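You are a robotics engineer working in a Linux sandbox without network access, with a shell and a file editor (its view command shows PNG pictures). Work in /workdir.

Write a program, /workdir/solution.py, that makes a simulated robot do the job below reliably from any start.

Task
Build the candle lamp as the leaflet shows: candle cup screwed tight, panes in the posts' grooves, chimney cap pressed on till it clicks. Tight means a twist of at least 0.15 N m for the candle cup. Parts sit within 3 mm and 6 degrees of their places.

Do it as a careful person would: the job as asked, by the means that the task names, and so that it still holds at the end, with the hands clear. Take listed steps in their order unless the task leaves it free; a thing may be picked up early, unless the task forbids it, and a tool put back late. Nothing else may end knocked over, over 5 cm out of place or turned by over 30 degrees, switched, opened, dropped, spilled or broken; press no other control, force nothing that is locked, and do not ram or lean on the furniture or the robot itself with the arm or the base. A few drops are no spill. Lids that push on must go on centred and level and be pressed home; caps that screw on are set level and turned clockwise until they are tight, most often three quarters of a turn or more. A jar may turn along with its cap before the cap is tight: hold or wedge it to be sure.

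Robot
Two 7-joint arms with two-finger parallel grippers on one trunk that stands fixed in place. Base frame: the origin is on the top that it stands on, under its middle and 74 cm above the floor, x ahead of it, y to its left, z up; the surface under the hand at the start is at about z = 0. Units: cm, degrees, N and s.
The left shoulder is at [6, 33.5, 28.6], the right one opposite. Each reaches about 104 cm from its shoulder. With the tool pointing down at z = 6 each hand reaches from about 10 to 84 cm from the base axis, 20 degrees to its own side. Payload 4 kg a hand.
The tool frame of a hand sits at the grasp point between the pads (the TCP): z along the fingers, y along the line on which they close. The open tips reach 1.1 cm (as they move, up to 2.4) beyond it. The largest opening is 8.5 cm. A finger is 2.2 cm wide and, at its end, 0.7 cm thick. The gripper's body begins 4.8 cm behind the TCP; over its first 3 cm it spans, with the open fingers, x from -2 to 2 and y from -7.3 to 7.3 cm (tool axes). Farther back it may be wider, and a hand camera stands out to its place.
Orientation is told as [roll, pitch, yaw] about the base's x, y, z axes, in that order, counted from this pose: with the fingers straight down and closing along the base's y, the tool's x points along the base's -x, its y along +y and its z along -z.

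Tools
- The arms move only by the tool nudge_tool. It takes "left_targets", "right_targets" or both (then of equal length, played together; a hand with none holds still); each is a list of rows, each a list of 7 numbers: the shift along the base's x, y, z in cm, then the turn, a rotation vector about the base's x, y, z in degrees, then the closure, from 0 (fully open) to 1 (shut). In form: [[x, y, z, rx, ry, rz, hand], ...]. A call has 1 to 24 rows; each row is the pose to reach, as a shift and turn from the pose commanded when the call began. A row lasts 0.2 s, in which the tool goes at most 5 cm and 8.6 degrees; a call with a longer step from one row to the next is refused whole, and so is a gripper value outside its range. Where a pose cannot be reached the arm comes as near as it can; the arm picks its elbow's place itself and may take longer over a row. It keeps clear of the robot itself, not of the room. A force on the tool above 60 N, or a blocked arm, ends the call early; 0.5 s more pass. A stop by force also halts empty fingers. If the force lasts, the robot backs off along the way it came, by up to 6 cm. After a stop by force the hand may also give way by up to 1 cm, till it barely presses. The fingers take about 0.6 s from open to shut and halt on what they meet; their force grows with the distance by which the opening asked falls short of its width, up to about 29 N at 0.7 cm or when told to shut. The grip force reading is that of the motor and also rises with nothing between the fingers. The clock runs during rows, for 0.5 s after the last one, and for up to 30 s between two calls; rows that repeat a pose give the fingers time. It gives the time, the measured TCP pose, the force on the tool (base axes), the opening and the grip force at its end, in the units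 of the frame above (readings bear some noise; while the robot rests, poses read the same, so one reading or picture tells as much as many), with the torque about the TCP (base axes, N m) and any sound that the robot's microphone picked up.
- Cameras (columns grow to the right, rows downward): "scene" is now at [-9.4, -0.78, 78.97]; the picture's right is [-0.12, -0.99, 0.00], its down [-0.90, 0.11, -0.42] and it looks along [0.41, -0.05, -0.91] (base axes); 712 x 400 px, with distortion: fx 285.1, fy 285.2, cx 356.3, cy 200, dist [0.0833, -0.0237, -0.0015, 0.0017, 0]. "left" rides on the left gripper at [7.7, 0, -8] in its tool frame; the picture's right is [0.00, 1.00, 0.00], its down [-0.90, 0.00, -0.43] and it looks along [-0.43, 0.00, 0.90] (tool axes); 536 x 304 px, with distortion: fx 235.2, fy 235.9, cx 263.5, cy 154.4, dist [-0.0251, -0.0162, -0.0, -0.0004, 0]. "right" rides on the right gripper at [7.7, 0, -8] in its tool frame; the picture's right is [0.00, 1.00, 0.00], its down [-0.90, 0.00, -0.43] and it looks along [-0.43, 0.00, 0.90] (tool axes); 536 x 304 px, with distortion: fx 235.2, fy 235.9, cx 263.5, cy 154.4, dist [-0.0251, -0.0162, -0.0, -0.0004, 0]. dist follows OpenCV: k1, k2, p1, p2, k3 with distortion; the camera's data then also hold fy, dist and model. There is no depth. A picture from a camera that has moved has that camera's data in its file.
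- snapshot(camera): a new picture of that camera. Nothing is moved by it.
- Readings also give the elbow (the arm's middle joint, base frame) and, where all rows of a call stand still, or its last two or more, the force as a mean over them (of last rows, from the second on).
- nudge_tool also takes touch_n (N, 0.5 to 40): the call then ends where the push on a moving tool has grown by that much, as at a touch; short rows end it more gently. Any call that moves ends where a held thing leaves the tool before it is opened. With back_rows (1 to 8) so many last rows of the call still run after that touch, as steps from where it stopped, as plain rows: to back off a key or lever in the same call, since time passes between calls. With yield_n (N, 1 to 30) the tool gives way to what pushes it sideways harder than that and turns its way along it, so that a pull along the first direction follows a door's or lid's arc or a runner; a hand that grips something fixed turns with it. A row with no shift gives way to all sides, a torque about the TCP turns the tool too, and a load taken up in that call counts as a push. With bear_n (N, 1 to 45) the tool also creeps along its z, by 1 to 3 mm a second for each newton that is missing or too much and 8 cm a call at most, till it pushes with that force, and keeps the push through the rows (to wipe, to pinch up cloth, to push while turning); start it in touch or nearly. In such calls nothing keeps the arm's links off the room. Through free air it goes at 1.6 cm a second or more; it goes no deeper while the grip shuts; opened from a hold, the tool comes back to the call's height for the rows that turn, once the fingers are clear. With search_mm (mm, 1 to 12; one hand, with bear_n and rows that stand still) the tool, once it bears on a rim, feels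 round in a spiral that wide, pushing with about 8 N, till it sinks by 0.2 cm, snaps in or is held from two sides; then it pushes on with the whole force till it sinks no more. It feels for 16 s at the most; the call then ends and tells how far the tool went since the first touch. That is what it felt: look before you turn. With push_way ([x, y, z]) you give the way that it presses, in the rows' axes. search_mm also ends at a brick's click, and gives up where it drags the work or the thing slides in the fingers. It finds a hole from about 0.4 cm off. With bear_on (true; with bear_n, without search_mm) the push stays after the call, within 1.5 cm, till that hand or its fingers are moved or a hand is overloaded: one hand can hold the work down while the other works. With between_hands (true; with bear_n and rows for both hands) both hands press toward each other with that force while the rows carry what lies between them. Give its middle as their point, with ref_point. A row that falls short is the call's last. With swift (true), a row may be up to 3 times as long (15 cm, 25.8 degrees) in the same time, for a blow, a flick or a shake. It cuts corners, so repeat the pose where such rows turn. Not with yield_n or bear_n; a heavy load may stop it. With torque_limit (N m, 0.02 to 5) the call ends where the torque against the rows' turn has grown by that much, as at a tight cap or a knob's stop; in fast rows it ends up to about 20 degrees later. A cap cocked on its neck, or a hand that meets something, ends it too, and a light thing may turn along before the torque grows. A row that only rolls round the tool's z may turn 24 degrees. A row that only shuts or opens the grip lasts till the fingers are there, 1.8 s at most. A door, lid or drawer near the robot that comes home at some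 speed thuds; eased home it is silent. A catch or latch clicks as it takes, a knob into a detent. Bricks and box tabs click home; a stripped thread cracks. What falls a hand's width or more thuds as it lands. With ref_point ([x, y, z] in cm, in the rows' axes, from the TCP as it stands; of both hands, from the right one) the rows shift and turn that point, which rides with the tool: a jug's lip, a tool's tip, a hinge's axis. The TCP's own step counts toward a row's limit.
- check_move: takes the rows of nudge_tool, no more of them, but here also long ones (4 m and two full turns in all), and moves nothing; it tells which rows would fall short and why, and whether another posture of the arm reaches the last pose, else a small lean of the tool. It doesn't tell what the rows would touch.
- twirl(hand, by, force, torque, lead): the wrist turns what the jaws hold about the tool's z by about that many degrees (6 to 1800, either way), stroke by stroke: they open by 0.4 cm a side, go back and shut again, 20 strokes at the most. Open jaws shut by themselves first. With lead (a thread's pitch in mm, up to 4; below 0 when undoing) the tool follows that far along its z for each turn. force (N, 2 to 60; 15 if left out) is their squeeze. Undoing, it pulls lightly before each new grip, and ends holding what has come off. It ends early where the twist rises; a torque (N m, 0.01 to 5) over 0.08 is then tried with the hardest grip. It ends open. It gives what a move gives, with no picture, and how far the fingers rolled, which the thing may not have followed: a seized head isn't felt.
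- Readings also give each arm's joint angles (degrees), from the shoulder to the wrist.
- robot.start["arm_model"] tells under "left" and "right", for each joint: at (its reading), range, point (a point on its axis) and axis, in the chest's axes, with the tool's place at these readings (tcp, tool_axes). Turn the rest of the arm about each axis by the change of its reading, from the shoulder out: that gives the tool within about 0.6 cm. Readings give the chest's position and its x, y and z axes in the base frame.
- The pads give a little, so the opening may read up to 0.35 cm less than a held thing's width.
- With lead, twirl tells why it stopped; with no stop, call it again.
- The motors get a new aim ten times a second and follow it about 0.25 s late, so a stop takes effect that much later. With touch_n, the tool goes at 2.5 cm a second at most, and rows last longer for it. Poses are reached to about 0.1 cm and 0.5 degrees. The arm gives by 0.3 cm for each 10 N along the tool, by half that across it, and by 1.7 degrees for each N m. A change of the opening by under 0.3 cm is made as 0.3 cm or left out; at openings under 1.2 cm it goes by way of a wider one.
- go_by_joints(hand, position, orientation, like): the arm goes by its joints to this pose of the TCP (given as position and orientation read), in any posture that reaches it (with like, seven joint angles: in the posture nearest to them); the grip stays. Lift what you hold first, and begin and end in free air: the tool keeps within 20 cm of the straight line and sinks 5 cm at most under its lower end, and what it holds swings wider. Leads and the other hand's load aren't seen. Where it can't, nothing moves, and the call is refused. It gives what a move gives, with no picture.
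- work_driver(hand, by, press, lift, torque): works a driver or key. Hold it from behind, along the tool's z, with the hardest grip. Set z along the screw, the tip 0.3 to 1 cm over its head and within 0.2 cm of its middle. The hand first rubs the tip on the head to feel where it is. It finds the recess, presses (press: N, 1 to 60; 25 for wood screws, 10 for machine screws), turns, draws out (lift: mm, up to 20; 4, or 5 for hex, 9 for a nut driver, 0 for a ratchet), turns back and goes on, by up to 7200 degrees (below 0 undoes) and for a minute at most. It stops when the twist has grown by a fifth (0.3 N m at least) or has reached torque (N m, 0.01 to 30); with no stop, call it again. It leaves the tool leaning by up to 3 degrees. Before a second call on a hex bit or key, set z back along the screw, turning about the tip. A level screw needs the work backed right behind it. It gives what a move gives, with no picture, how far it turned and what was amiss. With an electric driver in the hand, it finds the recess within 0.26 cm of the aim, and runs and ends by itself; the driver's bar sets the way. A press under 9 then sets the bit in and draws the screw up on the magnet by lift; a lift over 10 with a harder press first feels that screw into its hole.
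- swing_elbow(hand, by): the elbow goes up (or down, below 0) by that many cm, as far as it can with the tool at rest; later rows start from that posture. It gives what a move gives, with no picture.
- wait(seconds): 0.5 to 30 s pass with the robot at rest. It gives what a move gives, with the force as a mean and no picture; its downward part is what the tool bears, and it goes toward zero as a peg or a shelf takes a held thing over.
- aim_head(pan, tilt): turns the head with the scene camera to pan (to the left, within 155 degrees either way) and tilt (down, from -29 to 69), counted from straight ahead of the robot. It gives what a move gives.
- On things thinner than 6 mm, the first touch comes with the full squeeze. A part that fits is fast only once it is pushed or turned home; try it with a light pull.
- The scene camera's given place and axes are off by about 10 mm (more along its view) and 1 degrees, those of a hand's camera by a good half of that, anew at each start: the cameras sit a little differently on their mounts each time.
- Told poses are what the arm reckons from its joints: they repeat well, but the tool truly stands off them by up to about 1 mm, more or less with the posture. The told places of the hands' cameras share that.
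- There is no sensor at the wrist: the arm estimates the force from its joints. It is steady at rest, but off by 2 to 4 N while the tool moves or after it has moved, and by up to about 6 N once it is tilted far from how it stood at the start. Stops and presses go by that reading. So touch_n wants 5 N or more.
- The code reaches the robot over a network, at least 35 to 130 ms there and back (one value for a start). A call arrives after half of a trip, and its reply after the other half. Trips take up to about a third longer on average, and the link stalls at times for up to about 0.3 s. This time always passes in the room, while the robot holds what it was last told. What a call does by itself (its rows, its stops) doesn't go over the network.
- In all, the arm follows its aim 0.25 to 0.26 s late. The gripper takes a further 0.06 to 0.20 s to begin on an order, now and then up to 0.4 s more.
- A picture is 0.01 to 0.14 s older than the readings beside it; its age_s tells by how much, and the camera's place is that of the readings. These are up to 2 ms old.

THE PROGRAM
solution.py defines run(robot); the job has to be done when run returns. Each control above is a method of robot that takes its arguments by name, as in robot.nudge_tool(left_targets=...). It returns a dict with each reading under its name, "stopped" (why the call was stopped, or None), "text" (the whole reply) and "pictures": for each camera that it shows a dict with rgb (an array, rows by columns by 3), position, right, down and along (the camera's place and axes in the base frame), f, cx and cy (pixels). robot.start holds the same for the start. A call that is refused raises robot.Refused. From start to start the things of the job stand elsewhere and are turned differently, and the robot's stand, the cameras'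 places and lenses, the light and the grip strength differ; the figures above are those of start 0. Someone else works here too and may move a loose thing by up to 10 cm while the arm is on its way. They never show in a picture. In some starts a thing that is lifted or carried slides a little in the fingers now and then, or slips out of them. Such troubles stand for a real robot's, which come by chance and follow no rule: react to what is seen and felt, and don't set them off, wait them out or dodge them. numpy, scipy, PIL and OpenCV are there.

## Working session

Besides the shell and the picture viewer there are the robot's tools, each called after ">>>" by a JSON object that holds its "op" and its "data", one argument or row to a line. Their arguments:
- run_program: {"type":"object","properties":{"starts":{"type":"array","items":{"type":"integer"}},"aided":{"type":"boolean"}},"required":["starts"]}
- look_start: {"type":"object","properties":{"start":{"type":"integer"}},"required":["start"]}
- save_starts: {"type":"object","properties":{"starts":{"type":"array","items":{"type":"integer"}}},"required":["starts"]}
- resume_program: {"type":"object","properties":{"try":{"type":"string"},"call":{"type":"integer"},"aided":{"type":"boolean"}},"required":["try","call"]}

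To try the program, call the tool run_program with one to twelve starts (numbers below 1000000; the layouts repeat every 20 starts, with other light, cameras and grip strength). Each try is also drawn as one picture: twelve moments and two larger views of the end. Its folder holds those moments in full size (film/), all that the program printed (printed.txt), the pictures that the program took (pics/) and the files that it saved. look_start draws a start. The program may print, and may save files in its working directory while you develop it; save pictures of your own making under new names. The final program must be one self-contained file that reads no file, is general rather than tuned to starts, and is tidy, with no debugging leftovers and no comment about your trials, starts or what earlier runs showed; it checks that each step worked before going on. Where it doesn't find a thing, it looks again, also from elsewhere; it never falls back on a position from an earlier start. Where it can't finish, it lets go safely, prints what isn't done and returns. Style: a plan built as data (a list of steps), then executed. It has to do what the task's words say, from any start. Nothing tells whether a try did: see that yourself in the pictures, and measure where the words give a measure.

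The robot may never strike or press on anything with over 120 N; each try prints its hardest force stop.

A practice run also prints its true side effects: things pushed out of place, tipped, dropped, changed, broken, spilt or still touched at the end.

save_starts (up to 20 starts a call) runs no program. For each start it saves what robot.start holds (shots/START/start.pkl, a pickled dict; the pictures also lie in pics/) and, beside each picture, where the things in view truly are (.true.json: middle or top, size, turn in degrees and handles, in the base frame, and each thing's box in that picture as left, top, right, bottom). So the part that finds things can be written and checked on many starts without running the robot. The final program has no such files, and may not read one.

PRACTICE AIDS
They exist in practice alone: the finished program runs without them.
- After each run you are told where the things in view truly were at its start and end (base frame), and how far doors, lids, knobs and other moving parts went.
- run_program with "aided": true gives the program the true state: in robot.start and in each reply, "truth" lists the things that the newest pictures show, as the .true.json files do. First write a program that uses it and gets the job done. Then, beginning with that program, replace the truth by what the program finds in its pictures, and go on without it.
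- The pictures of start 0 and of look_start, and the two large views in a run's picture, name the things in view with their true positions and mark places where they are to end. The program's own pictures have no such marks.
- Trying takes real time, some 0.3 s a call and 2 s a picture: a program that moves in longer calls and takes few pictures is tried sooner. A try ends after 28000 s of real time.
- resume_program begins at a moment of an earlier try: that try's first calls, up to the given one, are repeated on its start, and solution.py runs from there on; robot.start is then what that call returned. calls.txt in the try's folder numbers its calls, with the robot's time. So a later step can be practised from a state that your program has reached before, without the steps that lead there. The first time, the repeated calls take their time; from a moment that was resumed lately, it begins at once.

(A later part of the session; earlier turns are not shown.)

```bash
cd /workdir && ls -la . src dev runs | head -120 && cat build.sh && wc -l src/*
```

```text
.:
total 116
drwxr-xr-x  9 agent agent  4096 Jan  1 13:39 .
drwxr-xr-x 22 root  root   4096 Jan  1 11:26 ..
drwxr-xr-x  2 agent agent  4096 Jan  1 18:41 __pycache__
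-rwxr-xr-x  1 agent agent   285 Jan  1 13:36 build.sh
drwxr-xr-x  2 agent agent  4096 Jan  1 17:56 dev
drwxr-xr-x  2 agent agent  4096 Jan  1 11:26 pics
drwxr-xr-x 67 agent agent  4096 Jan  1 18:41 runs
drwxr-xr-x 22 agent agent  4096 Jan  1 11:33 shots
-rw-r--r--  1 agent agent   433 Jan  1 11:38 show.py
-rw-r--r--  1 agent agent 73328 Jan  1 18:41 solution.py
drwxr-xr-x  2 agent agent  4096 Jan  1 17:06 src
drwxr-xr-x  3 agent agent  4096 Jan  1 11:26 start0

dev:
total 126812
drwxr-xr-x 2 agent agent      4096 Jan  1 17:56 .
drwxr-xr-x 9 agent agent      4096 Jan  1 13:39 ..
-rw-r--r-- 1 agent agent      2919 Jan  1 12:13 arm2.py
-rw-r--r-- 1 agent agent      2999 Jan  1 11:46 base.py
-rw-r--r-- 1 agent agent      4010 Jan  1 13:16 cal.pkl
-rw-r--r-- 1 agent agent       597 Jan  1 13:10 data.py
-rw-r--r-- 1 agent agent       277 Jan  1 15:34 ed.py
-rw-r--r-- 1 agent agent       651 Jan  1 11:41 ex1.py
-rw-r--r-- 1 agent agent      1669 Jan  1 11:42 ex2.py
-rw-r--r-- 1 agent agent      1254 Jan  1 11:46 ex3.py
-rw-r--r-- 1 agent agent      1106 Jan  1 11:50 ex4.py
-rw-r--r-- 1 agent agent       619 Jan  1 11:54 g1.py
-rw-r--r-- 1 agent agent       774 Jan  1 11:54 g2.py
-rw-r--r-- 1 agent agent      1201 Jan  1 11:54 g3.py
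-rw-r--r-- 1 agent agent      1131 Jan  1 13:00 g4.py
-rw-r--r-- 1 agent agent      1032 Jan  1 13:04 g5.py
-rw-r--r-- 1 agent agent      1407 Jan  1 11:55 hlp.py
-rw-r--r-- 1 agent agent      2275 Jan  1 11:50 kin.py
-rw-r--r-- 1 agent agent      1175 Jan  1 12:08 lay.py
-rw-r--r-- 1 agent agent      1892 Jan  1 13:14 lib.py
-rw-r--r-- 1 agent agent       844 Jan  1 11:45 mont.py
-rw-r--r-- 1 agent agent      1486 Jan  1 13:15 p1.py
-rw-r--r-- 1 agent agent      2228 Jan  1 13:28 p10.py
-rw-r--r-- 1 agent agent       834 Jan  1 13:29 p11.py
-rw-r--r-- 1 agent agent      1101 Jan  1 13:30 p12.py
-rw-r--r-- 1 agent agent      1355 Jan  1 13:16 p2.py
-rw-r--r-- 1 agent agent      2045 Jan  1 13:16 p3.py
-rw-r--r-- 1 agent agent       704 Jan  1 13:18 p4.py
-rw-r--r-- 1 agent agent      1354 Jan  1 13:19 p5.py
-rw-r--r-- 1 agent agent      1251 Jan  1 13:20 p6.py
-rw-r--r-- 1 agent agent       800 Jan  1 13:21 p7.py
-rw-r--r-- 1 agent agent      2685 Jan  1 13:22 p8.py
-rw-r--r-- 1 agent agent       666 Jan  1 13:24 p9.py
-rw-r--r-- 1 agent agent      1012 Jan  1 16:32 pk.py
-rw-r--r-- 1 agent agent      1170 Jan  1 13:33 q1.py
-rw-r--r-- 1 agent agent       449 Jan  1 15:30 q10.py
-rw-r--r-- 1 agent agent       670 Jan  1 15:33 q11.py
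-rw-r--r-- 1 agent agent       957 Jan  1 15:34 q12.py
-rw-r--r-- 1 agent agent       698 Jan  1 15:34 q13.py
-rw-r--r-- 1 agent agent       781 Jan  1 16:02 q14.py
-rw-r--r-- 1 agent agent      1528 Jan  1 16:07 q15.py
-rw-r--r-- 1 agent agent       817 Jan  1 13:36 q2.py
-rw-r--r-- 1 agent agent       909 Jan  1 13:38 q3.py
-rw-r--r-- 1 agent agent       541 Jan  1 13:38 q4.py
-rw-r--r-- 1 agent agent       550 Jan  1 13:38 q5.py
-rw-r--r-- 1 agent agent       600 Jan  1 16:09 q6.py
-rw-r--r-- 1 agent agent       373 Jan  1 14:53 q7.py
-rw-r--r-- 1 agent agent      1235 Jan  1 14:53 q8.py
-rw-r--r-- 1 agent agent       798 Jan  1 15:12 q9.py
-rw-r--r-- 1 agent agent      2576 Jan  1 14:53 rec.py
-rw-r--r-- 1 agent agent      1146 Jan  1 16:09 rep.py
-rw-r--r-- 1 agent agent      1117 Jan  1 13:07 s1.py
-rw-r--r-- 1 agent agent      1389 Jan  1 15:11 sh.py
-rw-r--r-- 1 agent agent      1110 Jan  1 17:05 st.py
-rw-r--r-- 1 agent agent       988 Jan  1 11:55 t1.py
-rw-r--r-- 1 agent agent       458 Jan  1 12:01 t2.py
-rw-r--r-- 1 agent agent       995 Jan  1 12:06 t3.py
-rw-r--r-- 1 agent agent      1965 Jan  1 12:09 t4.py
-rw-r--r-- 1 agent agent      1967 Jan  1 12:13 t5.py
-rw-r--r-- 1 agent agent      2188 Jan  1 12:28 t6.py
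-rw-r--r-- 1 agent agent      1360 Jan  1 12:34 t7.py
-rw-r--r-- 1 agent agent       826 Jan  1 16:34 u1.py
-rw-r--r-- 1 agent agent      1339 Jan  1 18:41 u2.py
-rw-r--r-- 1 agent agent 129587637 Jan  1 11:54 views1.pkl
-rw-r--r-- 1 agent agent      3538 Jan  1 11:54 vis0.py

runs:
total 268
drwxr-xr-x 67 agent agent 4096 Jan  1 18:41 .
drwxr-xr-x  9 agent agent 4096 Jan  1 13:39 ..
drwxr-xr-x  4 agent agent 4096 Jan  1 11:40 002_start6
drwxr-xr-x  4 agent agent 4096 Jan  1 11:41 003_start6
drwxr-xr-x  4 agent agent 4096 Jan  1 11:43 004_start6
drwxr-xr-x  4 agent agent 4096 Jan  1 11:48 005_start1
drwxr-xr-x  4 agent agent 4096 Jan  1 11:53 006_start1
drwxr-xr-x  4 agent agent 4096 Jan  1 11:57 007_start3
drwxr-xr-x  4 agent agent 4096 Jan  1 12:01 008_start3
drwxr-xr-x  4 agent agent 4096 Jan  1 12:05 009_start3
drwxr-xr-x  4 agent agent 4096 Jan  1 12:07 010_start1
drwxr-xr-x  4 agent agent 4096 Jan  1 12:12 011_start1
drwxr-xr-x  4 agent agent 4096 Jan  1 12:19 012_start1
drwxr-xr-x  4 agent agent 4096 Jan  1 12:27 013_start1
drwxr-xr-x  4 agent agent 4096 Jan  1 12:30 014_start1
drwxr-xr-x  4 agent agent 4096 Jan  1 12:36 015_start1
drwxr-xr-x  4 agent agent 4096 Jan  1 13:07 016_start0
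drwxr-xr-x  4 agent agent 4096 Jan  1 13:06 016_start10
drwxr-xr-x  4 agent agent 4096 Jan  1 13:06 016_start19
drwxr-xr-x  4 agent agent 4096 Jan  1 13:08 017_start0
drwxr-xr-x  4 agent agent 4096 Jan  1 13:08 017_start1
drwxr-xr-x  4 agent agent 4096 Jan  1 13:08 017_start10
drwxr-xr-x  4 agent agent 4096 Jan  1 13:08 017_start11
drwxr-xr-x  4 agent agent 4096 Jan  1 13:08 017_start13
drwxr-xr-x  4 agent agent 4096 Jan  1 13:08 017_start19
drwxr-xr-x  4 agent agent 4096 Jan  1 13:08 017_start2
drwxr-xr-x  4 agent agent 4096 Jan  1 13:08 017_start3
drwxr-xr-x  4 agent agent 4096 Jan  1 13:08 017_start4
drwxr-xr-x  4 agent agent 4096 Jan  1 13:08 017_start5
drwxr-xr-x  4 agent agent 4096 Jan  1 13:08 017_start6
drwxr-xr-x  4 agent agent 4096 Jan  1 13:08 017_start7
drwxr-xr-x  4 agent agent 4096 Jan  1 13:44 018_start1
drwxr-xr-x  4 agent agent 4096 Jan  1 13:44 018_start3
drwxr-xr-x  4 agent agent 4096 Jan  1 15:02 019_start1
drwxr-xr-x  4 agent agent 4096 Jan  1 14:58 019_start3
#!/bin/bash
# dev build (with recorder) or, with "final", the tidy one
cd /workdir/src
if [ "$1" = final ]; then cat $(ls *.py | sort) | grep -v '#DEV$' > ../solution.py
else cat $(ls *.py | sort) ../dev/rec.py ${1:+../dev/$1} > ../solution.py; fi
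python3 -m py_compile ../solution.py
   72 src/a_geom.py
  113 src/b1_shapes.py
  176 src/b2_view.py
  153 src/c_arm.py
  146 src/d_space.py
  171 src/e_find.py
  112 src/f_bench.py
  117 src/g_choose.py
  357 src/h_skills.py
 1417 total
```

```bash
cd /workdir && cat src/h_skills.py
```

```text
# ---------------------------------------------------------------- taking and placing

def root_of(part):
    return root_of(part.parent) if isinstance(part.parent, Part) else part


def still_there(bench, view, part, doubt=0.35):
    """Refines the pose of a part that stands on the table. False if the view should show it there and does not."""
    old = part.local
    if sum(len(view.visible_edges(thing, bench.things)) for thing in bench.things if thing.rides_on(part)) < 8:
        return True
    share = fit([view], bench.things, {part: on_table(part.kind, doubt)})
    print('   sight', part.kind, round(share,2), unpose(inv(old)@part.local)[[0,1,3]]) #DEV
    there = share > (0.2 if part is bench.just_found else 0.36)
    part.local, bench.just_found = part.local if there else old, None
    return there


def approach(bench, arm, part, tool):
    """Brings the hand up to this pose in the part's frame, looking on the way whether the part is still there."""
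    bench.go(arm, part.at @ tool @ BACK)
    view = arm.look()
    if not still_there(bench, view, root_of(part)):
        bench.find_again(root_of(part))
        raise Trouble('the %s has moved' % part.kind)
    if part.kind == 'post' and turn_post([view], bench.things, part):
        raise Trouble('the grooves face another way')
    arm.move(part.at @ tool, step=1.0, settle=1, touch_n=12)
    if norm((arm.at - part.at @ tool)[:3, 3]) > 0.4:
        arm.failures.append(part.at @ tool)
        arm.move(part.at @ tool @ BACK)
        raise Trouble('the hand does not get to the %s' % part.kind)


def close_on(arm, kind):
    """Shuts the fingers; if they do not meet such a part, opens them again and draws back."""
    how, opening = HANDLING[kind], arm.opening
    arm.grip(0.0)
    print('   grip', arm.width) #DEV
    if abs(arm.width - how.width) > min(0.4, how.width / 2):
        arm.grip(opening)
        arm.move(arm.aim @ BACK)
        raise Trouble('the fingers miss the %s' % kind)


def take(bench, part, choice):
    """Grips the part, measures how it sits in the fingers and lifts it free."""
    arm, how = choice.arm, HANDLING[part.kind]
    arm.opening = how.width + how.room
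    approach(bench, arm, part, choice.grasp)
    close_on(arm, part.kind)
    x, _, z, _, pitch, _ = unpose(inv(arm.at) @ part.at @ choice.grasp)
    pinch = Part('pinch', pose(x, 0, z, pitch=pitch), arm)
    part.parent, part.local, arm.held = pinch, inv(choice.grasp), part
    level = Part('level', inv(pinch.at) @ pose(*pinch.at[:3, 3], unpose(arm.at @ DOWN)[3]), pinch)
    part.hand_to(level)
    old = level.local #DEV
    share = fit([arm.look()], bench.things, {level: [0.08, 0.02, 0, 0, 0, 0]})
    print('   held', round(share,2), unpose(inv(old)@level.local)[[0,1]]) #DEV
    part.hand_to(pinch)
    if arm.rise(3.0, step=1.0):
        arm.failures.append(arm.aim)
        raise Trouble('the %s does not come up' % part.kind)


def check_grip(bench, arm, view):
    """Follows the held part where the view plainly shows that it has turned, slid or tipped in the fingers."""
    if arm.width < 0.5 * HANDLING[arm.held.kind].width:
        raise Slipped('the %s slipped out' % arm.held.kind)
    if arm.held.kind in ('post', 'pane'):       # seen end on, they show too little of that
        return
    pinch, part = arm.held.parent, arm.held
    old = part.at #DEV
    if part.kind == 'roof':
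        fit([view], bench.things, {part: [0, 0, 0, 2.5, 0, 0]})
    firm = pinch.local
    share = fit([view], bench.things, {pinch: [0.02, 0.03, 0.03, 0.2, 0.1, 0.2]}, search=False)
    pinch.local = shifted(firm, *inv(arm.at)[:3, 2] * -0.4)
    loose = fit([view], bench.things, {pinch: [0.1, 0.03, 0.45, 1, 2, 1]})
    print('   in hand', arm.held.kind, round(share,2), round(loose,2), unpose(inv(old)@part.at)) #DEV
    if loose < max(0.55, share + 0.12):
        pinch.local = firm


def lower(arm, tool, low, step=0.13):
    """Goes down the upright through the tool pose to this height over it. False if it meets something first."""
    for touch in (6, 7, 9):
        ended = arm.move(shifted(tool, dz=low), step=step, touch_n=touch)
        if ended != 'touch':
            return ended is None
        height = arm.at[2, 3] - tool[2, 3]
        arm.play([shifted(tool, dz=height - 0.15)])
        if arm.at[2, 3] - tool[2, 3] > height - 0.09:
            break
    return False


def poke(arm, tool, how, start):
    """Lowers the held part from this height toward the tool pose that seats it. Gives the height where it stops."""
    climb = between(arm.aim, shifted(arm.aim, dz=max(0.0, tool[2, 3] + start - arm.aim[2, 3])), 1.5)
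    arm.play(climb + climb[-1:] + between(climb[-1], shifted(tool, dz=start), 2.5))
    if how.entry < 5 or lower(arm, tool, how.entry - 1.5) and lower(arm, tool, 1.8, 0.45):
        lower(arm, tool, -0.7)
    if how.shove and arm.at[2, 3] - tool[2, 3] > 0.15:
        print('   shove from', (arm.at-tool)[:3,3]) #DEV
        arm.move(shifted(tool, dz=-0.7), step=0.2, touch_n=how.shove)
    print('   poke', (arm.at-tool)[:3,3], arm.force) #DEV
    return arm.at[2, 3] - tool[2, 3]


def likeliest_spot(misses):
    """Where the seat most likely is, given the x, y and height at which pokes were blocked.

    A seat may have a lead-in, on which a poke that nearly meets it ends a little lower.
    """
    spots = np.stack(np.meshgrid(*[np.linspace(-0.5, 0.5, 51)] * 2), -1).reshape(-1, 2)
    chance = (1 + (norm(spots) / 0.12) ** 2) ** -2
    if misses:
        misses = np.array(misses)
        gaps = norm(spots[:, None] - misses[:, :2])
        rims = misses[:, 2] + np.array([0, 0.11])[:, None, None] * np.clip((0.18 - gaps) / 0.09, 0, 1)
        uneven = rims - np.median(rims, -1, keepdims=True)
        chance *= (1 - 0.8 * np.exp(-(gaps / 0.07) ** 4)).prod(-1)
        chance *= (0.1 + np.exp(-(uneven / 0.04) ** 2)).prod(-1).sum(0)
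    return spots[cv2.GaussianBlur(chance.reshape(51, 51), (0, 0), 2.5).argmax()]


def feel_in(arm, tool, how):
    """Pokes at, and then around, the tool pose that should seat the held part; yields whether it is down.

    The part may have slid down in the fingers, so a poke is in if it ends clearly deeper than the seat's rim
    should be, or than another poke has ended.
    """
    bottom = (inv(arm.at) @ arm.held.at)[:, 3]
    rim, start, misses, aims, lags = how.entry, how.entry + 1.9, [], {}, [np.zeros(2)]
    while True:
        if aims and min(aims) < rim - how.catch:
            aim, start = aims.pop(min(aims)), rim + 0.5
        else:
            aim = likeliest_spot(misses) - np.mean(lags, 0)
        height = poke(arm, shifted(tool, *aim), how, start)
        got = ((arm.at - tool) @ bottom)[:2]
        print('     aim', aim, 'got', got) #DEV
        down = -0.55 < height < rim - how.catch
        if down and height > rim - how.entry + 0.15 and not how.shove:
            arm.rise(-0.5 - height, step=0.2, touch_n=11)
            print('   push', (arm.at-tool)[:3,3], arm.force) #DEV
        yield down
        misses.append([*got, height])
        lags.append(got - aim)
        aims[height], rim = aim, max(rim, height)
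        start = rim + min(how.entry, 1.2) + 0.2


def put(bench, arm, base, seat, how):
    """Carries the held part over this seat on the base and feels it in, looking again after every few pokes."""
    part, root, aimed, pokes = arm.held, root_of(base), None, None

    def tool():
        return base.at @ seat @ inv(inv(arm.at) @ part.at)

    for look in range(6):
        bench.go(arm, peek_pose(how, base.at @ seat, tool()))
        view = arm.look()
        if not still_there(bench, view, root):
            bench.find_again(root)
            continue
        check_grip(bench, arm, view)
        if aimed is None or look == 4 or norm((tool() - aimed)[:3, 3]) > 0.25:
            aimed = tool()
            pokes = feel_in(arm, aimed, how)
        before = root.local
        if any(islice(pokes, 4)):
            if base is not root or still_there(bench, arm.look(), root) and norm((root.at - before)[:2, 3]) < 0.5:
                root.local = before
                return
            aimed = None
        arm.rise(tool()[2, 3] + how.entry + 2.5 - arm.aim[2, 3], step=1.5)
    arm.failures.append(tool())
    raise Trouble('the %s does not go in' % part.kind)


def let_go(arm, parent, local):
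    """Opens the fingers on a part that now has this place, and draws back."""
    part, arm.held = arm.held, None
    part.parent, part.local = parent, local
    arm.grip(HANDLING[part.kind].width + 1.2)
    arm.move(arm.aim @ BACK, step=2.5)


def put_back(bench, arm, parent, local):
    """Returns the held part to where it came from; failing that, sets it down below the hand."""
    how = HANDLING[arm.held.kind]
    with suppress(Trouble):
        if parent is None:
            bench.go(arm, shifted(local @ inv(inv(arm.at) @ arm.held.at), dz=3))
        else:
            put(bench, arm, parent, local, replace(how, entry=1.4, catch=0.5) if parent.kind in RACKED else how)
    with suppress(Slipped):
        if arm.width > how.width / 2:
            arm.rise(-arm.held.at[2, 3] - 0.3, step=0.3, touch_n=5)
    let_go(arm, parent, local)


def shows_seated(bench, arm, part):
    """Whether the hand's camera shows the part in its seat."""
    view, seat = arm.look(), part.local
    fit([view], bench.things, {bench.foot: on_table('foot', 0.2)})
    square = part.kind in ('frame', 'roof')
    share = fit([view], bench.things, {part: [0.15, 0.15, 0.4, 1.5, 3, 3] if square else [0.15] * 3 + [0, 1.5, 1.5]})
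    off = inv(seat) @ part.local
    print('   placed', round(share,2), unpose(off)) #DEV
    seated = share > 0.3 and norm(off[:3, 3]) < (0.35 if square else 0.6) and tilt_of(off) < (3 if square else 8)
    part.local = seat @ pose(*off[:2, 3], 0, unpose(off)[3]) if square and seated else seat
    return seated


# ---------------------------------------------------------------- the steps

def allot(bench, steps):
    """The part and the choice of grasp for the first of these steps, such that the like steps after it stay easy."""
    parts = bench.all_of(steps[0].kind)
    loose = [part for part in parts if part is bench.doubted] or [part for part in parts if not part.rides_on(bench.foot)]
    like = [step for step in steps if step.kind == steps[0].kind and step.action is place][:len(loose)]
    base = bench.all_of(steps[0].base)[0]
    under = [thing for thing in bench.things if thing.rides_on(bench.foot) and thing.kind in ('foot', 'dish', base.kind)]
    spaces = [(bench.space([part] + under * (part is bench.doubted)), bench.space([part] + under)) for part in loose]
    choices = [[choose(bench, part, base.at @ step.seat, *both) for part, both in zip(loose, spaces)] for step in like]
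    column = linear_sum_assignment([[choice.cost for choice in row] for row in choices])[1][0]
    return loose[column], choices[0][column]


def place(bench, steps):
    """Takes a part and puts it in its seat. One that feels in but does not look it is lifted and seated once more."""
    part, choice = allot(bench, steps)
    arm, base, seat = choice.arm, bench.all_of(steps[0].base)[0], steps[0].seat @ choice.turn
    print(steps[0].words, arm.side, round(choice.cost,1), unpose(part.at@choice.grasp@DOWN), bench.robot.last['t']) #DEV
    home = part.parent, part.local
    for hand in bench.arms:
        hand.sounds = []
    try:
        take(bench, part, choice)
        put(bench, arm, base, seat, HANDLING[part.kind])
    except Slipped:
        let_go(arm, *home)
        arm.look() #DEV
        raise
    except Trouble as trouble:
        if arm.held:
            print('   putting back:', trouble) #DEV
            put_back(bench, arm, *home)
        raise
    let_go(arm, base, seat)
    bench.doubted = None if shows_seated(bench, arm, part) or part is bench.doubted else part
    if bench.doubted:
        raise Trouble('the %s does not look seated' % part.kind)


def screw_tight(bench, steps):
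    """Turns the cup clockwise in strokes, bearing down so that the foot stays put, until it keeps resisting."""
    cup = bench.all_of('cup')[0]
    arm, stroke = choose_stroke(bench, cup)
    print('screw', arm.side, len(stroke), unpose(cup.at@stroke[0]@DOWN), bench.robot.last['t']) #DEV
    arm.opening = 3.8
    approach(bench, arm, cup, stroke[0])
    stroke, total, resisted = cup.at @ stroke, 0, 0
    while True:
        close_on(arm, 'cup')
        ended = arm.play(shifted(stroke[1:], dz=-0.55), torque_limit=0.3)
        rows = norm((stroke - arm.aim)[:, :3, :3].reshape(-1, 9)).argmin()
        total += STROKE_STEP * rows
        resisted = 0 if ended != 'stop' else resisted + 1 if rows < 5 else 1
        print('   stroke', 8*rows, ended, total, arm.force, arm.width, (arm.at-stroke[0])[2,3].round(2), bench.robot.last[arm.side+'_wrist_torque']) #DEV
        arm.grip(3.8)
        if resisted >= (2 if total > 900 else 4) or total > 2000:
            break
        arm.play(stroke[rows::-1])
        arm.raise_elbow()
    arm.move(arm.aim @ BACK, step=2.5)
    cup.local = pose(z=2.2)
    if not still_there(bench, arm.look(), bench.foot, 0.7):
        bench.find_again(bench.foot)
    if resisted < 2:
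        raise Trouble('the cup does not get tight')


def press_home(bench, steps):
    """Presses on the cap with the shut finger tips, harder and harder, until it is heard to click."""
    cap = bench.all_of('cap')[0]
    if bench.clicked():
        return
    arm, tool = choose_press(bench, cap)
    print('press cap', arm.side, unpose(cap.at@tool@DOWN), bench.robot.last['t']) #DEV
    arm.opening = 0.0
    approach(bench, arm, cap, shifted(tool, dz=1.2))
    for push, step in ((10, 0.2), (18, 0.2), (26, 0.2), (34, 0.2), (40, 0.2), (40, 0.4)):
        if not bench.clicked():
            arm.move(shifted(cap.at @ tool, dz=-3.5), step=step, touch_n=push)
            print('   cap', push, (arm.at-cap.at@tool)[:3,3], arm.force) #DEV
    arm.rise(7, step=2.5)
    if not bench.clicked():
        raise Trouble('the cap does not click')


# ---------------------------------------------------------------- the plan

@dataclass
class Step:
    words: str
    action: object
    kind: str                   # of the part
    base: str = None            # the kind of part that it goes on
    seat: np.ndarray = None     # its place on that


PLAN = [
    Step('drip dish over the stud', place, 'dish', 'foot', pose(z=2.0)),
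    Step('candle cup on the stud', place, 'cup', 'foot', pose(z=2.5)),
    Step('candle cup screwed tight', screw_tight, 'cup'),
    Step('candle in the cup', place, 'candle', 'cup', pose(z=1.6)),
    *[Step('post %d in the foot' % (n + 1), place, 'post', 'foot', pose(*CORNERS[n], 0.9, 90 * n)) for n in range(4)],
    *[Step('pane %d in the grooves' % (n + 1), place, 'pane', 'foot', pose(yaw=90 * n) @ pose(0, -4.1, 2.0))
      for n in range(4)],
    Step('top frame on the posts', place, 'frame', 'foot', pose(z=13.5)),
    Step('roof on the frame', place, 'roof', 'frame', pose(z=0.4)),
    Step('chimney cap on the roof', place, 'cap', 'roof', pose(z=5.6)),
    Step('chimney cap pressed till it clicks', press_home, 'cap'),
]


def carry_out(bench, steps):
    """Does the first of these steps, starting it over if it goes wrong."""
    bench.robot.tag = steps[0].words #DEV
    for tries_left in range(6, -1, -1):
        try:
            return steps[0].action(bench, steps)
        except Trouble as trouble:
            print('   retry:', trouble) #DEV
            if not tries_left:
                raise


def run(robot):
    robot = Recorder(robot) #DEV
    bench, done = Bench(robot), 0
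    try:
        bench.survey()
        for done in range(len(PLAN)):
            carry_out(bench, PLAN[done:])
        print('The lamp is built.')
    except (Trouble, robot.Refused) as trouble:
        print('Stopped: %s. Not done: %s.' % (trouble, '; '.join(step.words for step in PLAN[done:])))
    finally: robot.save() #DEV
    for arm in bench.arms:
        arm.rise(max(0.0, 36 - arm.aim[2, 3]))
```

```bash
cd /workdir && cat src/a_geom.py src/b1_shapes.py src/b2_view.py
```

```text
"""Builds the candle lamp: dish, cup, candle, posts, panes, top frame, roof and chimney cap.

Lengths are in cm and angles in degrees. A pose is a 4 x 4 matrix in the robot's base frame.
"""
from contextlib import suppress
from dataclasses import dataclass, replace
from functools import cached_property
from itertools import islice

import cv2
import numpy as np
from scipy.optimize import least_squares, linear_sum_assignment
from scipy.spatial.transform import Rotation


class Trouble(Exception):
    """A step did not go as planned."""


class Slipped(Trouble):
    """The held part has left the fingers."""


# ---------------------------------------------------------------- poses

def pose(x=0.0, y=0.0, z=0.0, yaw=0.0, pitch=0.0, roll=0.0):
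    """The pose, or array of poses, with this place and these turns about z, y and x."""
    x, y, z, yaw, pitch, roll = np.broadcast_arrays(x, y, z, yaw, pitch, roll)
    angles = np.stack([yaw, pitch, roll], -1).reshape(-1, 3)
    out = np.zeros(x.shape + (4, 4))
    out[..., :3, :3] = Rotation.from_euler('ZYX', angles, degrees=True).as_matrix().reshape(x.shape + (3, 3))
    out[..., :, 3] = np.stack([x, y, z, np.ones(x.shape)], -1)
    return out


def unpose(T):
    """x, y, z, yaw, pitch and roll of a pose."""
    return np.r_[T[:3, 3], Rotation.from_matrix(T[:3, :3]).as_euler('ZYX', degrees=True)]


def shifted(T, dx=0.0, dy=0.0, dz=0.0):
    return pose(dx, dy, dz) @ T


def carry(T, points):
    """Points given in the frame T (or in each of several), in the frame that T is given in."""
    return points @ np.swapaxes(T[..., :3, :3], -1, -2) + T[..., None, :3, 3]


def wrap(angle, period=360.0):
    return (angle + period / 2) % period - period / 2


def norm(v):
    return np.linalg.norm(v, axis=-1)


def unit(v):
    return v / np.maximum(norm(v), 1e-9)[..., None]


def turn_between(A, B):
    return Rotation.from_matrix(B[:3, :3] @ A[:3, :3].T).as_rotvec(degrees=True)


def tilt_of(T):
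    return np.degrees(np.arccos(np.clip(T[2, 2], -1, 1)))


inv = np.linalg.inv
DOWN = np.diag([-1.0, 1.0, -1.0, 1.0])      # the tool's axes with the fingers straight down



# ---------------------------------------------------------------- the parts' shapes

UP = np.array([0.0, 0.0, 1.0])


def ring(width, depth, z, corner=0.0, at=(0.0, 0.0)):
    """The outline of a rectangle with round corners, anticlockwise."""
    count = 1 if corner == 0 else 8 if 2 * corner > width - 1e-6 else 3
    angle = (np.arange(4 * count) + 0.5) * np.pi / 2 / count
    way = np.c_[np.cos(angle), np.sin(angle)]
    xy = np.sign(way) * [width / 2 - corner, depth / 2 - corner] + way * corner / np.cos(np.pi / 4 / count)
    return np.c_[xy + at, np.full(len(xy), z)]


def circle(diameter, z):
    return ring(diameter, diameter, z, diameter / 2)


class Shape:
    """Convex solids, which hide things, and points on their edges, which are looked for in pictures."""

    def __init__(self, spacing=0.4):
        self.spacing, self.solids, self.corners = spacing, [], []
        self.edges = np.zeros((0, 14))      # point, direction, two face normals, outline only, bright side

    def edge(self, a, b, face, other_face, outline=False, bright=0):
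        count = max(1, round(norm(b - a) / self.spacing))
        points = a + (b - a) * (np.arange(count)[:, None] + 0.5) / count
        rest = np.r_[unit(b - a), face, other_face, outline, bright]
        self.edges = np.vstack([self.edges, np.c_[points, np.tile(rest, (count, 1))]])
        return self

    def solid(self, low, high, edges='low high side', bright=0, hollow=False):
        """The solid between two outlines; bright is 1 if its top is brighter than what is next to it."""
        sides = unit(np.cross(np.roll(low, -1, 0) - low, high - low))
        normals = np.vstack([sides, UP, -UP])
        if not hollow:
            self.solids.append(np.c_[normals, (normals * np.vstack([low, high[0], low[0]])).sum(1)])
        self.corners.append(np.vstack([low, high]))
        for i, side in enumerate(sides):
            after = (i + 1) % len(low)
            if 'low' in edges:
                self.edge(low[i], low[after], side, -UP)
            if 'high' in edges:
                self.edge(high[i], high[after], side, UP, bright=bright)
            if 'side' in edges:
                self.edge(low[i], high[i], side, sides[i - 1], outline=len(low) > 4)
        return self

    def block(self, width, depth, low, high, corner=0.0, at=(0.0, 0.0), **options):
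        return self.solid(ring(width, depth, low, corner, at), ring(width, depth, high, corner, at), **options)

    def cylinder(self, diameter, low, high, **options):
        return self.solid(circle(diameter, low), circle(diameter, high), **options)

    def hole(self, outline, bright=-1):
        for a, b in zip(outline, np.roll(outline, -1, 0)):
            self.edge(a, b, UP, UP, bright=bright)
        return self


CORNERS = 4.1 * np.array([(-1, -1), (1, -1), (1, 1), (-1, 1)])      # a post at the n-th is turned by n quarters
RACKED = {'post rack': ('post', pose([-7.5, -2.5, 2.5, 7.5], [-2, 2, -2, 2], 1.3)),
          'pane rack': ('pane', pose([-7.5, -2.5, 2.5, 7.5], 0, 1.2, 90))}


def make_shapes():
    foot = Shape().block(11.4, 11.4, 0, 2.0, 0.5, edges='high', bright=1).cylinder(0.6, 2.0, 3.3, edges='')
    frame = Shape().block(11.4, 11.4, 0, 1.2, 0.5, edges='high', bright=1).hole(ring(5.2, 5.2, 1.2))
    for corner in CORNERS:
        foot.hole(ring(1, 1, 2.0, at=corner))
        frame.hole(ring(1.12, 1.12, 1.2, at=corner))
    post = Shape().block(1.8, 1.8, 1.1, 12.6, bright=1)
    post.block(0.9, 0.9, 0, 1.1, edges='low side').block(0.9, 0.9, 12.6, 13.7, edges='high side', bright=1)
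    for out in np.eye(3)[:2]:
        for side in (-1, 1):
            lip = 0.9 * out + 0.21 * side * np.cross(UP, out)
            post.edge(lip + 1.1 * UP, lip + 12.6 * UP, out, out, bright=-side)
    roof = Shape().block(12.4, 12.4, 0.8, 1.12, edges='high').cylinder(2.98, 3.7, 6.6, edges='high side')
    roof.solid(ring(12.4, 12.4, 1.12), ring(3.4, 3.4, 3.7), edges='side high')
    cap = Shape().cylinder(3.4, 0, 1.2, edges='low side').cylinder(4.38, 1.2, 1.3, edges='high')
    cap.solid(circle(4.38, 1.3), circle(0.6, 2.15), edges='side')
    dish = Shape().solid(circle(4.35, 0), circle(4.5, 0.9), edges='low high', hollow=True)
    dish.cylinder(4.3, 0, 0.2, edges='').hole(circle(4.14, 0.9), 0).hole(circle(0.72, 0.2)[::2], 0)
    cup = Shape().cylinder(1.6, 0, 1.6, edges='low side').cylinder(2.7, 1.6, 3.0).hole(circle(2.07, 3.0))
    pads = Shape(0.1).hole(carry(pose(1.1, 0, 0.3, pitch=90), ring(3.36, 1.15, 0)), bright=0)
    return {'pads': pads, 'foot': foot, 'frame': frame, 'post': post, 'roof': roof, 'cap': cap, 'dish': dish, 'cup': cup,
            'candle': Shape().cylinder(2.0, 0, 4.52), 'pane': Shape().block(7.1, 0.3, 0, 11.3),
            'post rack': Shape(0.6).block(19, 7.5, 0, 2.4, 0.5, edges='low high'),
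            'pane rack': Shape(0.6).block(20, 9, 0, 2.8, 0.5, edges='low high')}


SHAPES = make_shapes()


class Part:
    """A thing with a pose: in the base frame, or in that of the part or arm that carries it."""

    def __init__(self, kind, local, parent=None, shape=None):
        self.kind, self.shape, self.local, self.parent = kind, SHAPES.get(kind, shape), local, parent
        self.dips = [[], [], [], []]        # of a post: how dark a line each of its faces has shown

    @property
    def at(self):
        return self.local if self.parent is None else self.parent.at @ self.local

    def hand_to(self, parent):
        self.local, self.parent = self.at if parent is None else inv(parent.at) @ self.at, parent

    def rides_on(self, other):
        return self is other or self.parent is other or isinstance(self.parent, Part) and self.parent.rides_on(other)


# ---------------------------------------------------------------- pictures and fitting shapes to them

def finger_shape(opening):
    """Boxes in the tool frame that cover the fingers as the hand's camera sees them."""
    y, tip, hand = opening / 2, tip_length(opening), Shape()
    for s in (-1, 1):
        hand.solid(ring(2.4, 1.5, tip - 3.9, at=(0, s * (y + 0.7))), ring(2.4, 0.9, tip + 0.1, at=(0, s * (y + 0.4))), '')
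        hand.solid(ring(4.0, 8.0, -7.5, at=(0, s * 4.2)), ring(3.2, 3.0, tip - 3.6, at=(0, s * (y + 1.4))), '')
    return hand


def tones_of(colours, table):
    """Brightness, redness and yellowness against the table's colour; shade is warmer than full light."""
    ratio = np.log((colours.clip(0) + 6) / (table + 6))
    mix = np.array([[1 / 3, 1, 0], [1 / 3, -1, 1], [1 / 3, 0, -1]]) + np.array([0, 0.06, 0.11]) / 3
    return (ratio @ mix).astype(np.float32)


class View:
    """A picture with its camera; mount is the part that stands for the error of the camera's told pose."""

    def __init__(self, picture, mount, hand=None):
        self.rgb, self.mount = picture['rgb'], mount
        self.hand = hand                        # the tool's pose and the opening, for a hand's camera
        self.lens = np.array([picture['f'], picture.get('fy', picture['f'])]), np.array([picture['cx'], picture['cy']])
        self.bend = np.array(picture.get('dist', np.zeros(5)), float)
        self.told = np.eye(4)
        axes = np.array([picture['right'], picture['down'], picture['along']], float).T
        self.told[:3, :3], self.told[:3, 3] = Rotation.from_matrix(axes).as_matrix(), picture['position']
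        self.fingers = [] if hand is None else [Part('fingers', hand[0], shape=finger_shape(hand[1]))]

    @property
    def at(self):
        return self.told @ self.mount.local

    def pixels(self, points, frame=np.eye(4)):
        """Where points given in that frame show; those behind or far beside the camera fall outside."""
        q = carry(inv(self.at) @ frame, points)
        xy = np.clip(q[..., :2] / np.maximum(q[..., 2:], 1e-3), -1.7, 1.7)
        x, y = xy[..., 0], xy[..., 1]
        k1, k2, p1, p2, k3 = self.bend
        r = np.minimum(x * x + y * y, 3.0)
        scale = 1 + r * (k1 + r * (k2 + r * k3))
        bent = np.stack([x * scale + 2 * p1 * x * y + p2 * (r + 2 * x * x),
                         y * scale + 2 * p2 * x * y + p1 * (r + 2 * y * y)], -1)
        return bent * self.lens[0] + self.lens[1]

    def inside(self, uv, margin=2):
        return ((uv > margin) & (uv < np.array(self.rgb.shape[1::-1]) - 1 - margin)).all(-1)

    def colours(self, uv, image=None):
        image = self.rgb.astype(np.float32) if image is None else image
        grid = uv.reshape(-1, uv.shape[-2], 2).astype(np.float32)
        out = cv2.remap(image, grid, None, cv2.INTER_CUBIC, borderMode=cv2.BORDER_REPLICATE)
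        return out.reshape(uv.shape[:-1] + image.shape[2:])

    def sees(self, points, things):
        """Which of the points are in the picture and not hidden by the fingers or the things."""
        seen = self.inside(self.pixels(points))
        for thing in things + self.fingers:
            index = np.flatnonzero(seen)
            back = inv(thing.at)
            start, eye = carry(back, points[index]), (back @ self.at)[:3, 3]
            for planes in thing.shape.solids if len(index) else ():
                depth = planes[:, 3] - 0.03 - start @ planes[:, :3].T
                rate = (eye - start) @ planes[:, :3].T
                share = depth / np.where(np.abs(rate) < 1e-9, 1e-9, rate)
                enter = np.where(rate < 0, share, 0).max(1)
                leave = np.where(rate >= 0, share, 1).min(1)
                seen[index[enter < leave]] = False
        return seen

    def covered_by(self, things):
        """The pixels in which these things or the fingers show."""
        mask = np.zeros(self.rgb.shape[:2], np.uint8)
        for thing in things + self.fingers:
            for corners in thing.shape.corners:
                if thing in self.fingers or carry(inv(self.at) @ thing.at, corners)[:, 2].min() > 1:
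                    cv2.fillConvexPoly(mask, cv2.convexHull(np.rint(self.pixels(corners, thing.at)).astype(np.int32)), 1)
        return mask > 0

    def from_above(self, image, z, hidden):
        """The image laid on the map at this height, and the cells that it shows."""
        uv = self.pixels(np.stack([MAP_X, MAP_Y, np.full(MAP_X.shape, z)], -1))
        return self.colours(uv, image), self.inside(uv) & (self.colours(uv, hidden.astype(np.float32)) < 0.1)

    @cached_property
    def tones(self):
        return tones_of(cv2.GaussianBlur(self.rgb.astype(np.float32), (0, 0), 0.7), self.mount.table)

    def visible_edges(self, part, things):
        edges, frame = part.shape.edges, part.at
        sight = unit((inv(frame) @ self.at)[:3, 3] - edges[:, :3])
        front, other = (edges[:, 6:9] * sight).sum(1) > 0, (edges[:, 9:12] * sight).sum(1) > 0
        keep = np.where(edges[:, 12] > 0, front != other, front | other)
        edges = edges[keep & (np.abs((edges[:, 3:6] * sight).sum(1)) < 0.985)]
        return edges[self.sees(carry(frame, edges[:, :3]), things)]

    def steps_near(self, edges, frame, reach):
        """For each edge point: its pixel, its normal, and the offsets and strengths of colour steps along that."""
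        uv = self.pixels(edges[:, :3], frame)
        along = unit(self.pixels(edges[:, :3] + 0.01 * edges[:, 3:6], frame) - uv)
        normal = np.c_[along[:, 1], -along[:, 0]]
        offsets = np.arange(-np.ceil(reach) - 2, np.ceil(reach) + 2.1, 0.5)
        line = uv[:, None] + offsets[:, None] * normal[:, None]
        strip = self.colours(np.stack([line + k * along[:, None] for k in (-1, 0, 1)])).mean(0)
        change = (strip[:, 3:] + strip[:, 2:-1] - strip[:, 1:-2] - strip[:, :-3]) / 2
        size = norm(change)
        left, middle, right = size[:, :-2], size[:, 1:-1], size[:, 2:]
        where = offsets[2:-3] + 0.25 + 0.25 * (left - right) / np.minimum(left - 2 * middle + right, -1e-6)
        contrast = middle / (norm(strip[:, 2:-3] + strip[:, 3:-2]) / 2 + 40)
        wrong_way = change[:, 1:-1].sum(-1) * edges[:, 13:] < 0
        strength = np.clip((contrast - 0.02) / 0.1, 0, 1) * (middle >= left) * (middle > right)
        strength = strength * np.where(wrong_way, 0.1, 1) * self.inside(line[:, 2:-3], 1)
        best = np.argsort(-strength * (1 + contrast), 1)[:, :3 + int(reach) // 2]
        return uv, normal, np.take_along_axis(where, best, 1), np.take_along_axis(strength, best, 1)


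def agreement(moves, offsets, strengths, blur):
    """How well each colour step agrees with its edge point, once that has moved so far along its normal."""
    return strengths * np.exp(-0.5 * ((offsets - moves[..., None]) / blur) ** 2)


def fit(views, things, free, search=True, parts=None):
    """Moves the free parts until their edges lie on those in the views, and gives the share that then does.

    free maps a part to how unsure its pose is: along its own x, y and z, and in yaw, pitch and roll.
    """
    parts = parts or [thing for thing in things if any(thing.rides_on(moved) for moved in free)]
    first = {part: part.local for part in free}
    axes = [(part, k, doubt[k]) for part, doubt in free.items() for k in range(6) if doubt[k]]
    random = np.random.default_rng(0)

    def put(x):
        change = {part: np.zeros(6) for part in free}
        for (part, k, doubt), value in zip(axes, x):
            change[part][k] = doubt * value
        for part in free:
            part.local = first[part] @ pose(*change[part])

    x, share = np.zeros(len(axes)), 0.0
    for spread in (1.0, 0.3, 0, 0) if search else (0, 0):
        groups = [(view, part, view.visible_edges(part, things)) for view in views for part in parts]
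        groups += [(view, Part('pads', view.hand[0]), SHAPES['pads'].edges)
                   for view in views if view.mount in free and view.hand[1] < 0.05]
        groups = [group for group in groups if len(group[2])]
        if not groups:
            return 0.0
        spots = []
        for nudge in np.vstack([0.01 * np.eye(len(x)), 0 * x]):
            put(x + nudge)
            spots.append(np.vstack([view.pixels(edges[:, :3], part.at) for view, part, edges in groups]))
        rates = (np.array(spots[:-1]) - spots[-1]) / 0.01
        reach = float(np.clip(2.2 * spread * np.percentile(np.sqrt((rates ** 2).sum((0, 2)) / 2), 80), 3, 24))
        found = [view.steps_near(edges, part.at, reach) for view, part, edges in groups]
        _, normals, offsets, strengths = (np.concatenate(column) for column in zip(*found))
        J = (rates * normals).sum(-1).T
        weight = min(1.0, 60 / len(J))
        tries = np.zeros((1, len(x)))
        if spread:
            tries = random.normal(size=(1200, len(x))) * spread * random.uniform(0.2, 1.3, (1200, 1))
            some = slice(None, None, 1 + len(J) // 250)
            merit = agreement(tries @ J[some].T, offsets[some], strengths[some], max(1.2, reach / 8)).max(-1).mean(-1)
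            tries = np.vstack([tries[np.argsort(-merit)[:10]], 0 * x])
        for blur in (1.5, 1.2, 0.9, 0.7, 0.6, 0.6):
            match = agreement(tries @ J.T, offsets, strengths, blur)
            match = weight * match / (match.sum(-1, keepdims=True) + 0.1) / 0.35 ** 2
            stiffness = np.einsum('tn,ni,nj->tij', match.sum(-1), J, J) + np.eye(len(x))
            tries = np.linalg.solve(stiffness, ((match * offsets).sum(-1) @ J - x)[..., None])[..., 0]
        shares = agreement(tries @ J.T, offsets, strengths, 0.7).max(-1).mean(-1)
        best = (shares - 0.004 * ((x + tries) ** 2).sum(1)).argmax()
        x, share = x + tries[best], shares[best]
        put(x)
    return float(share)
```

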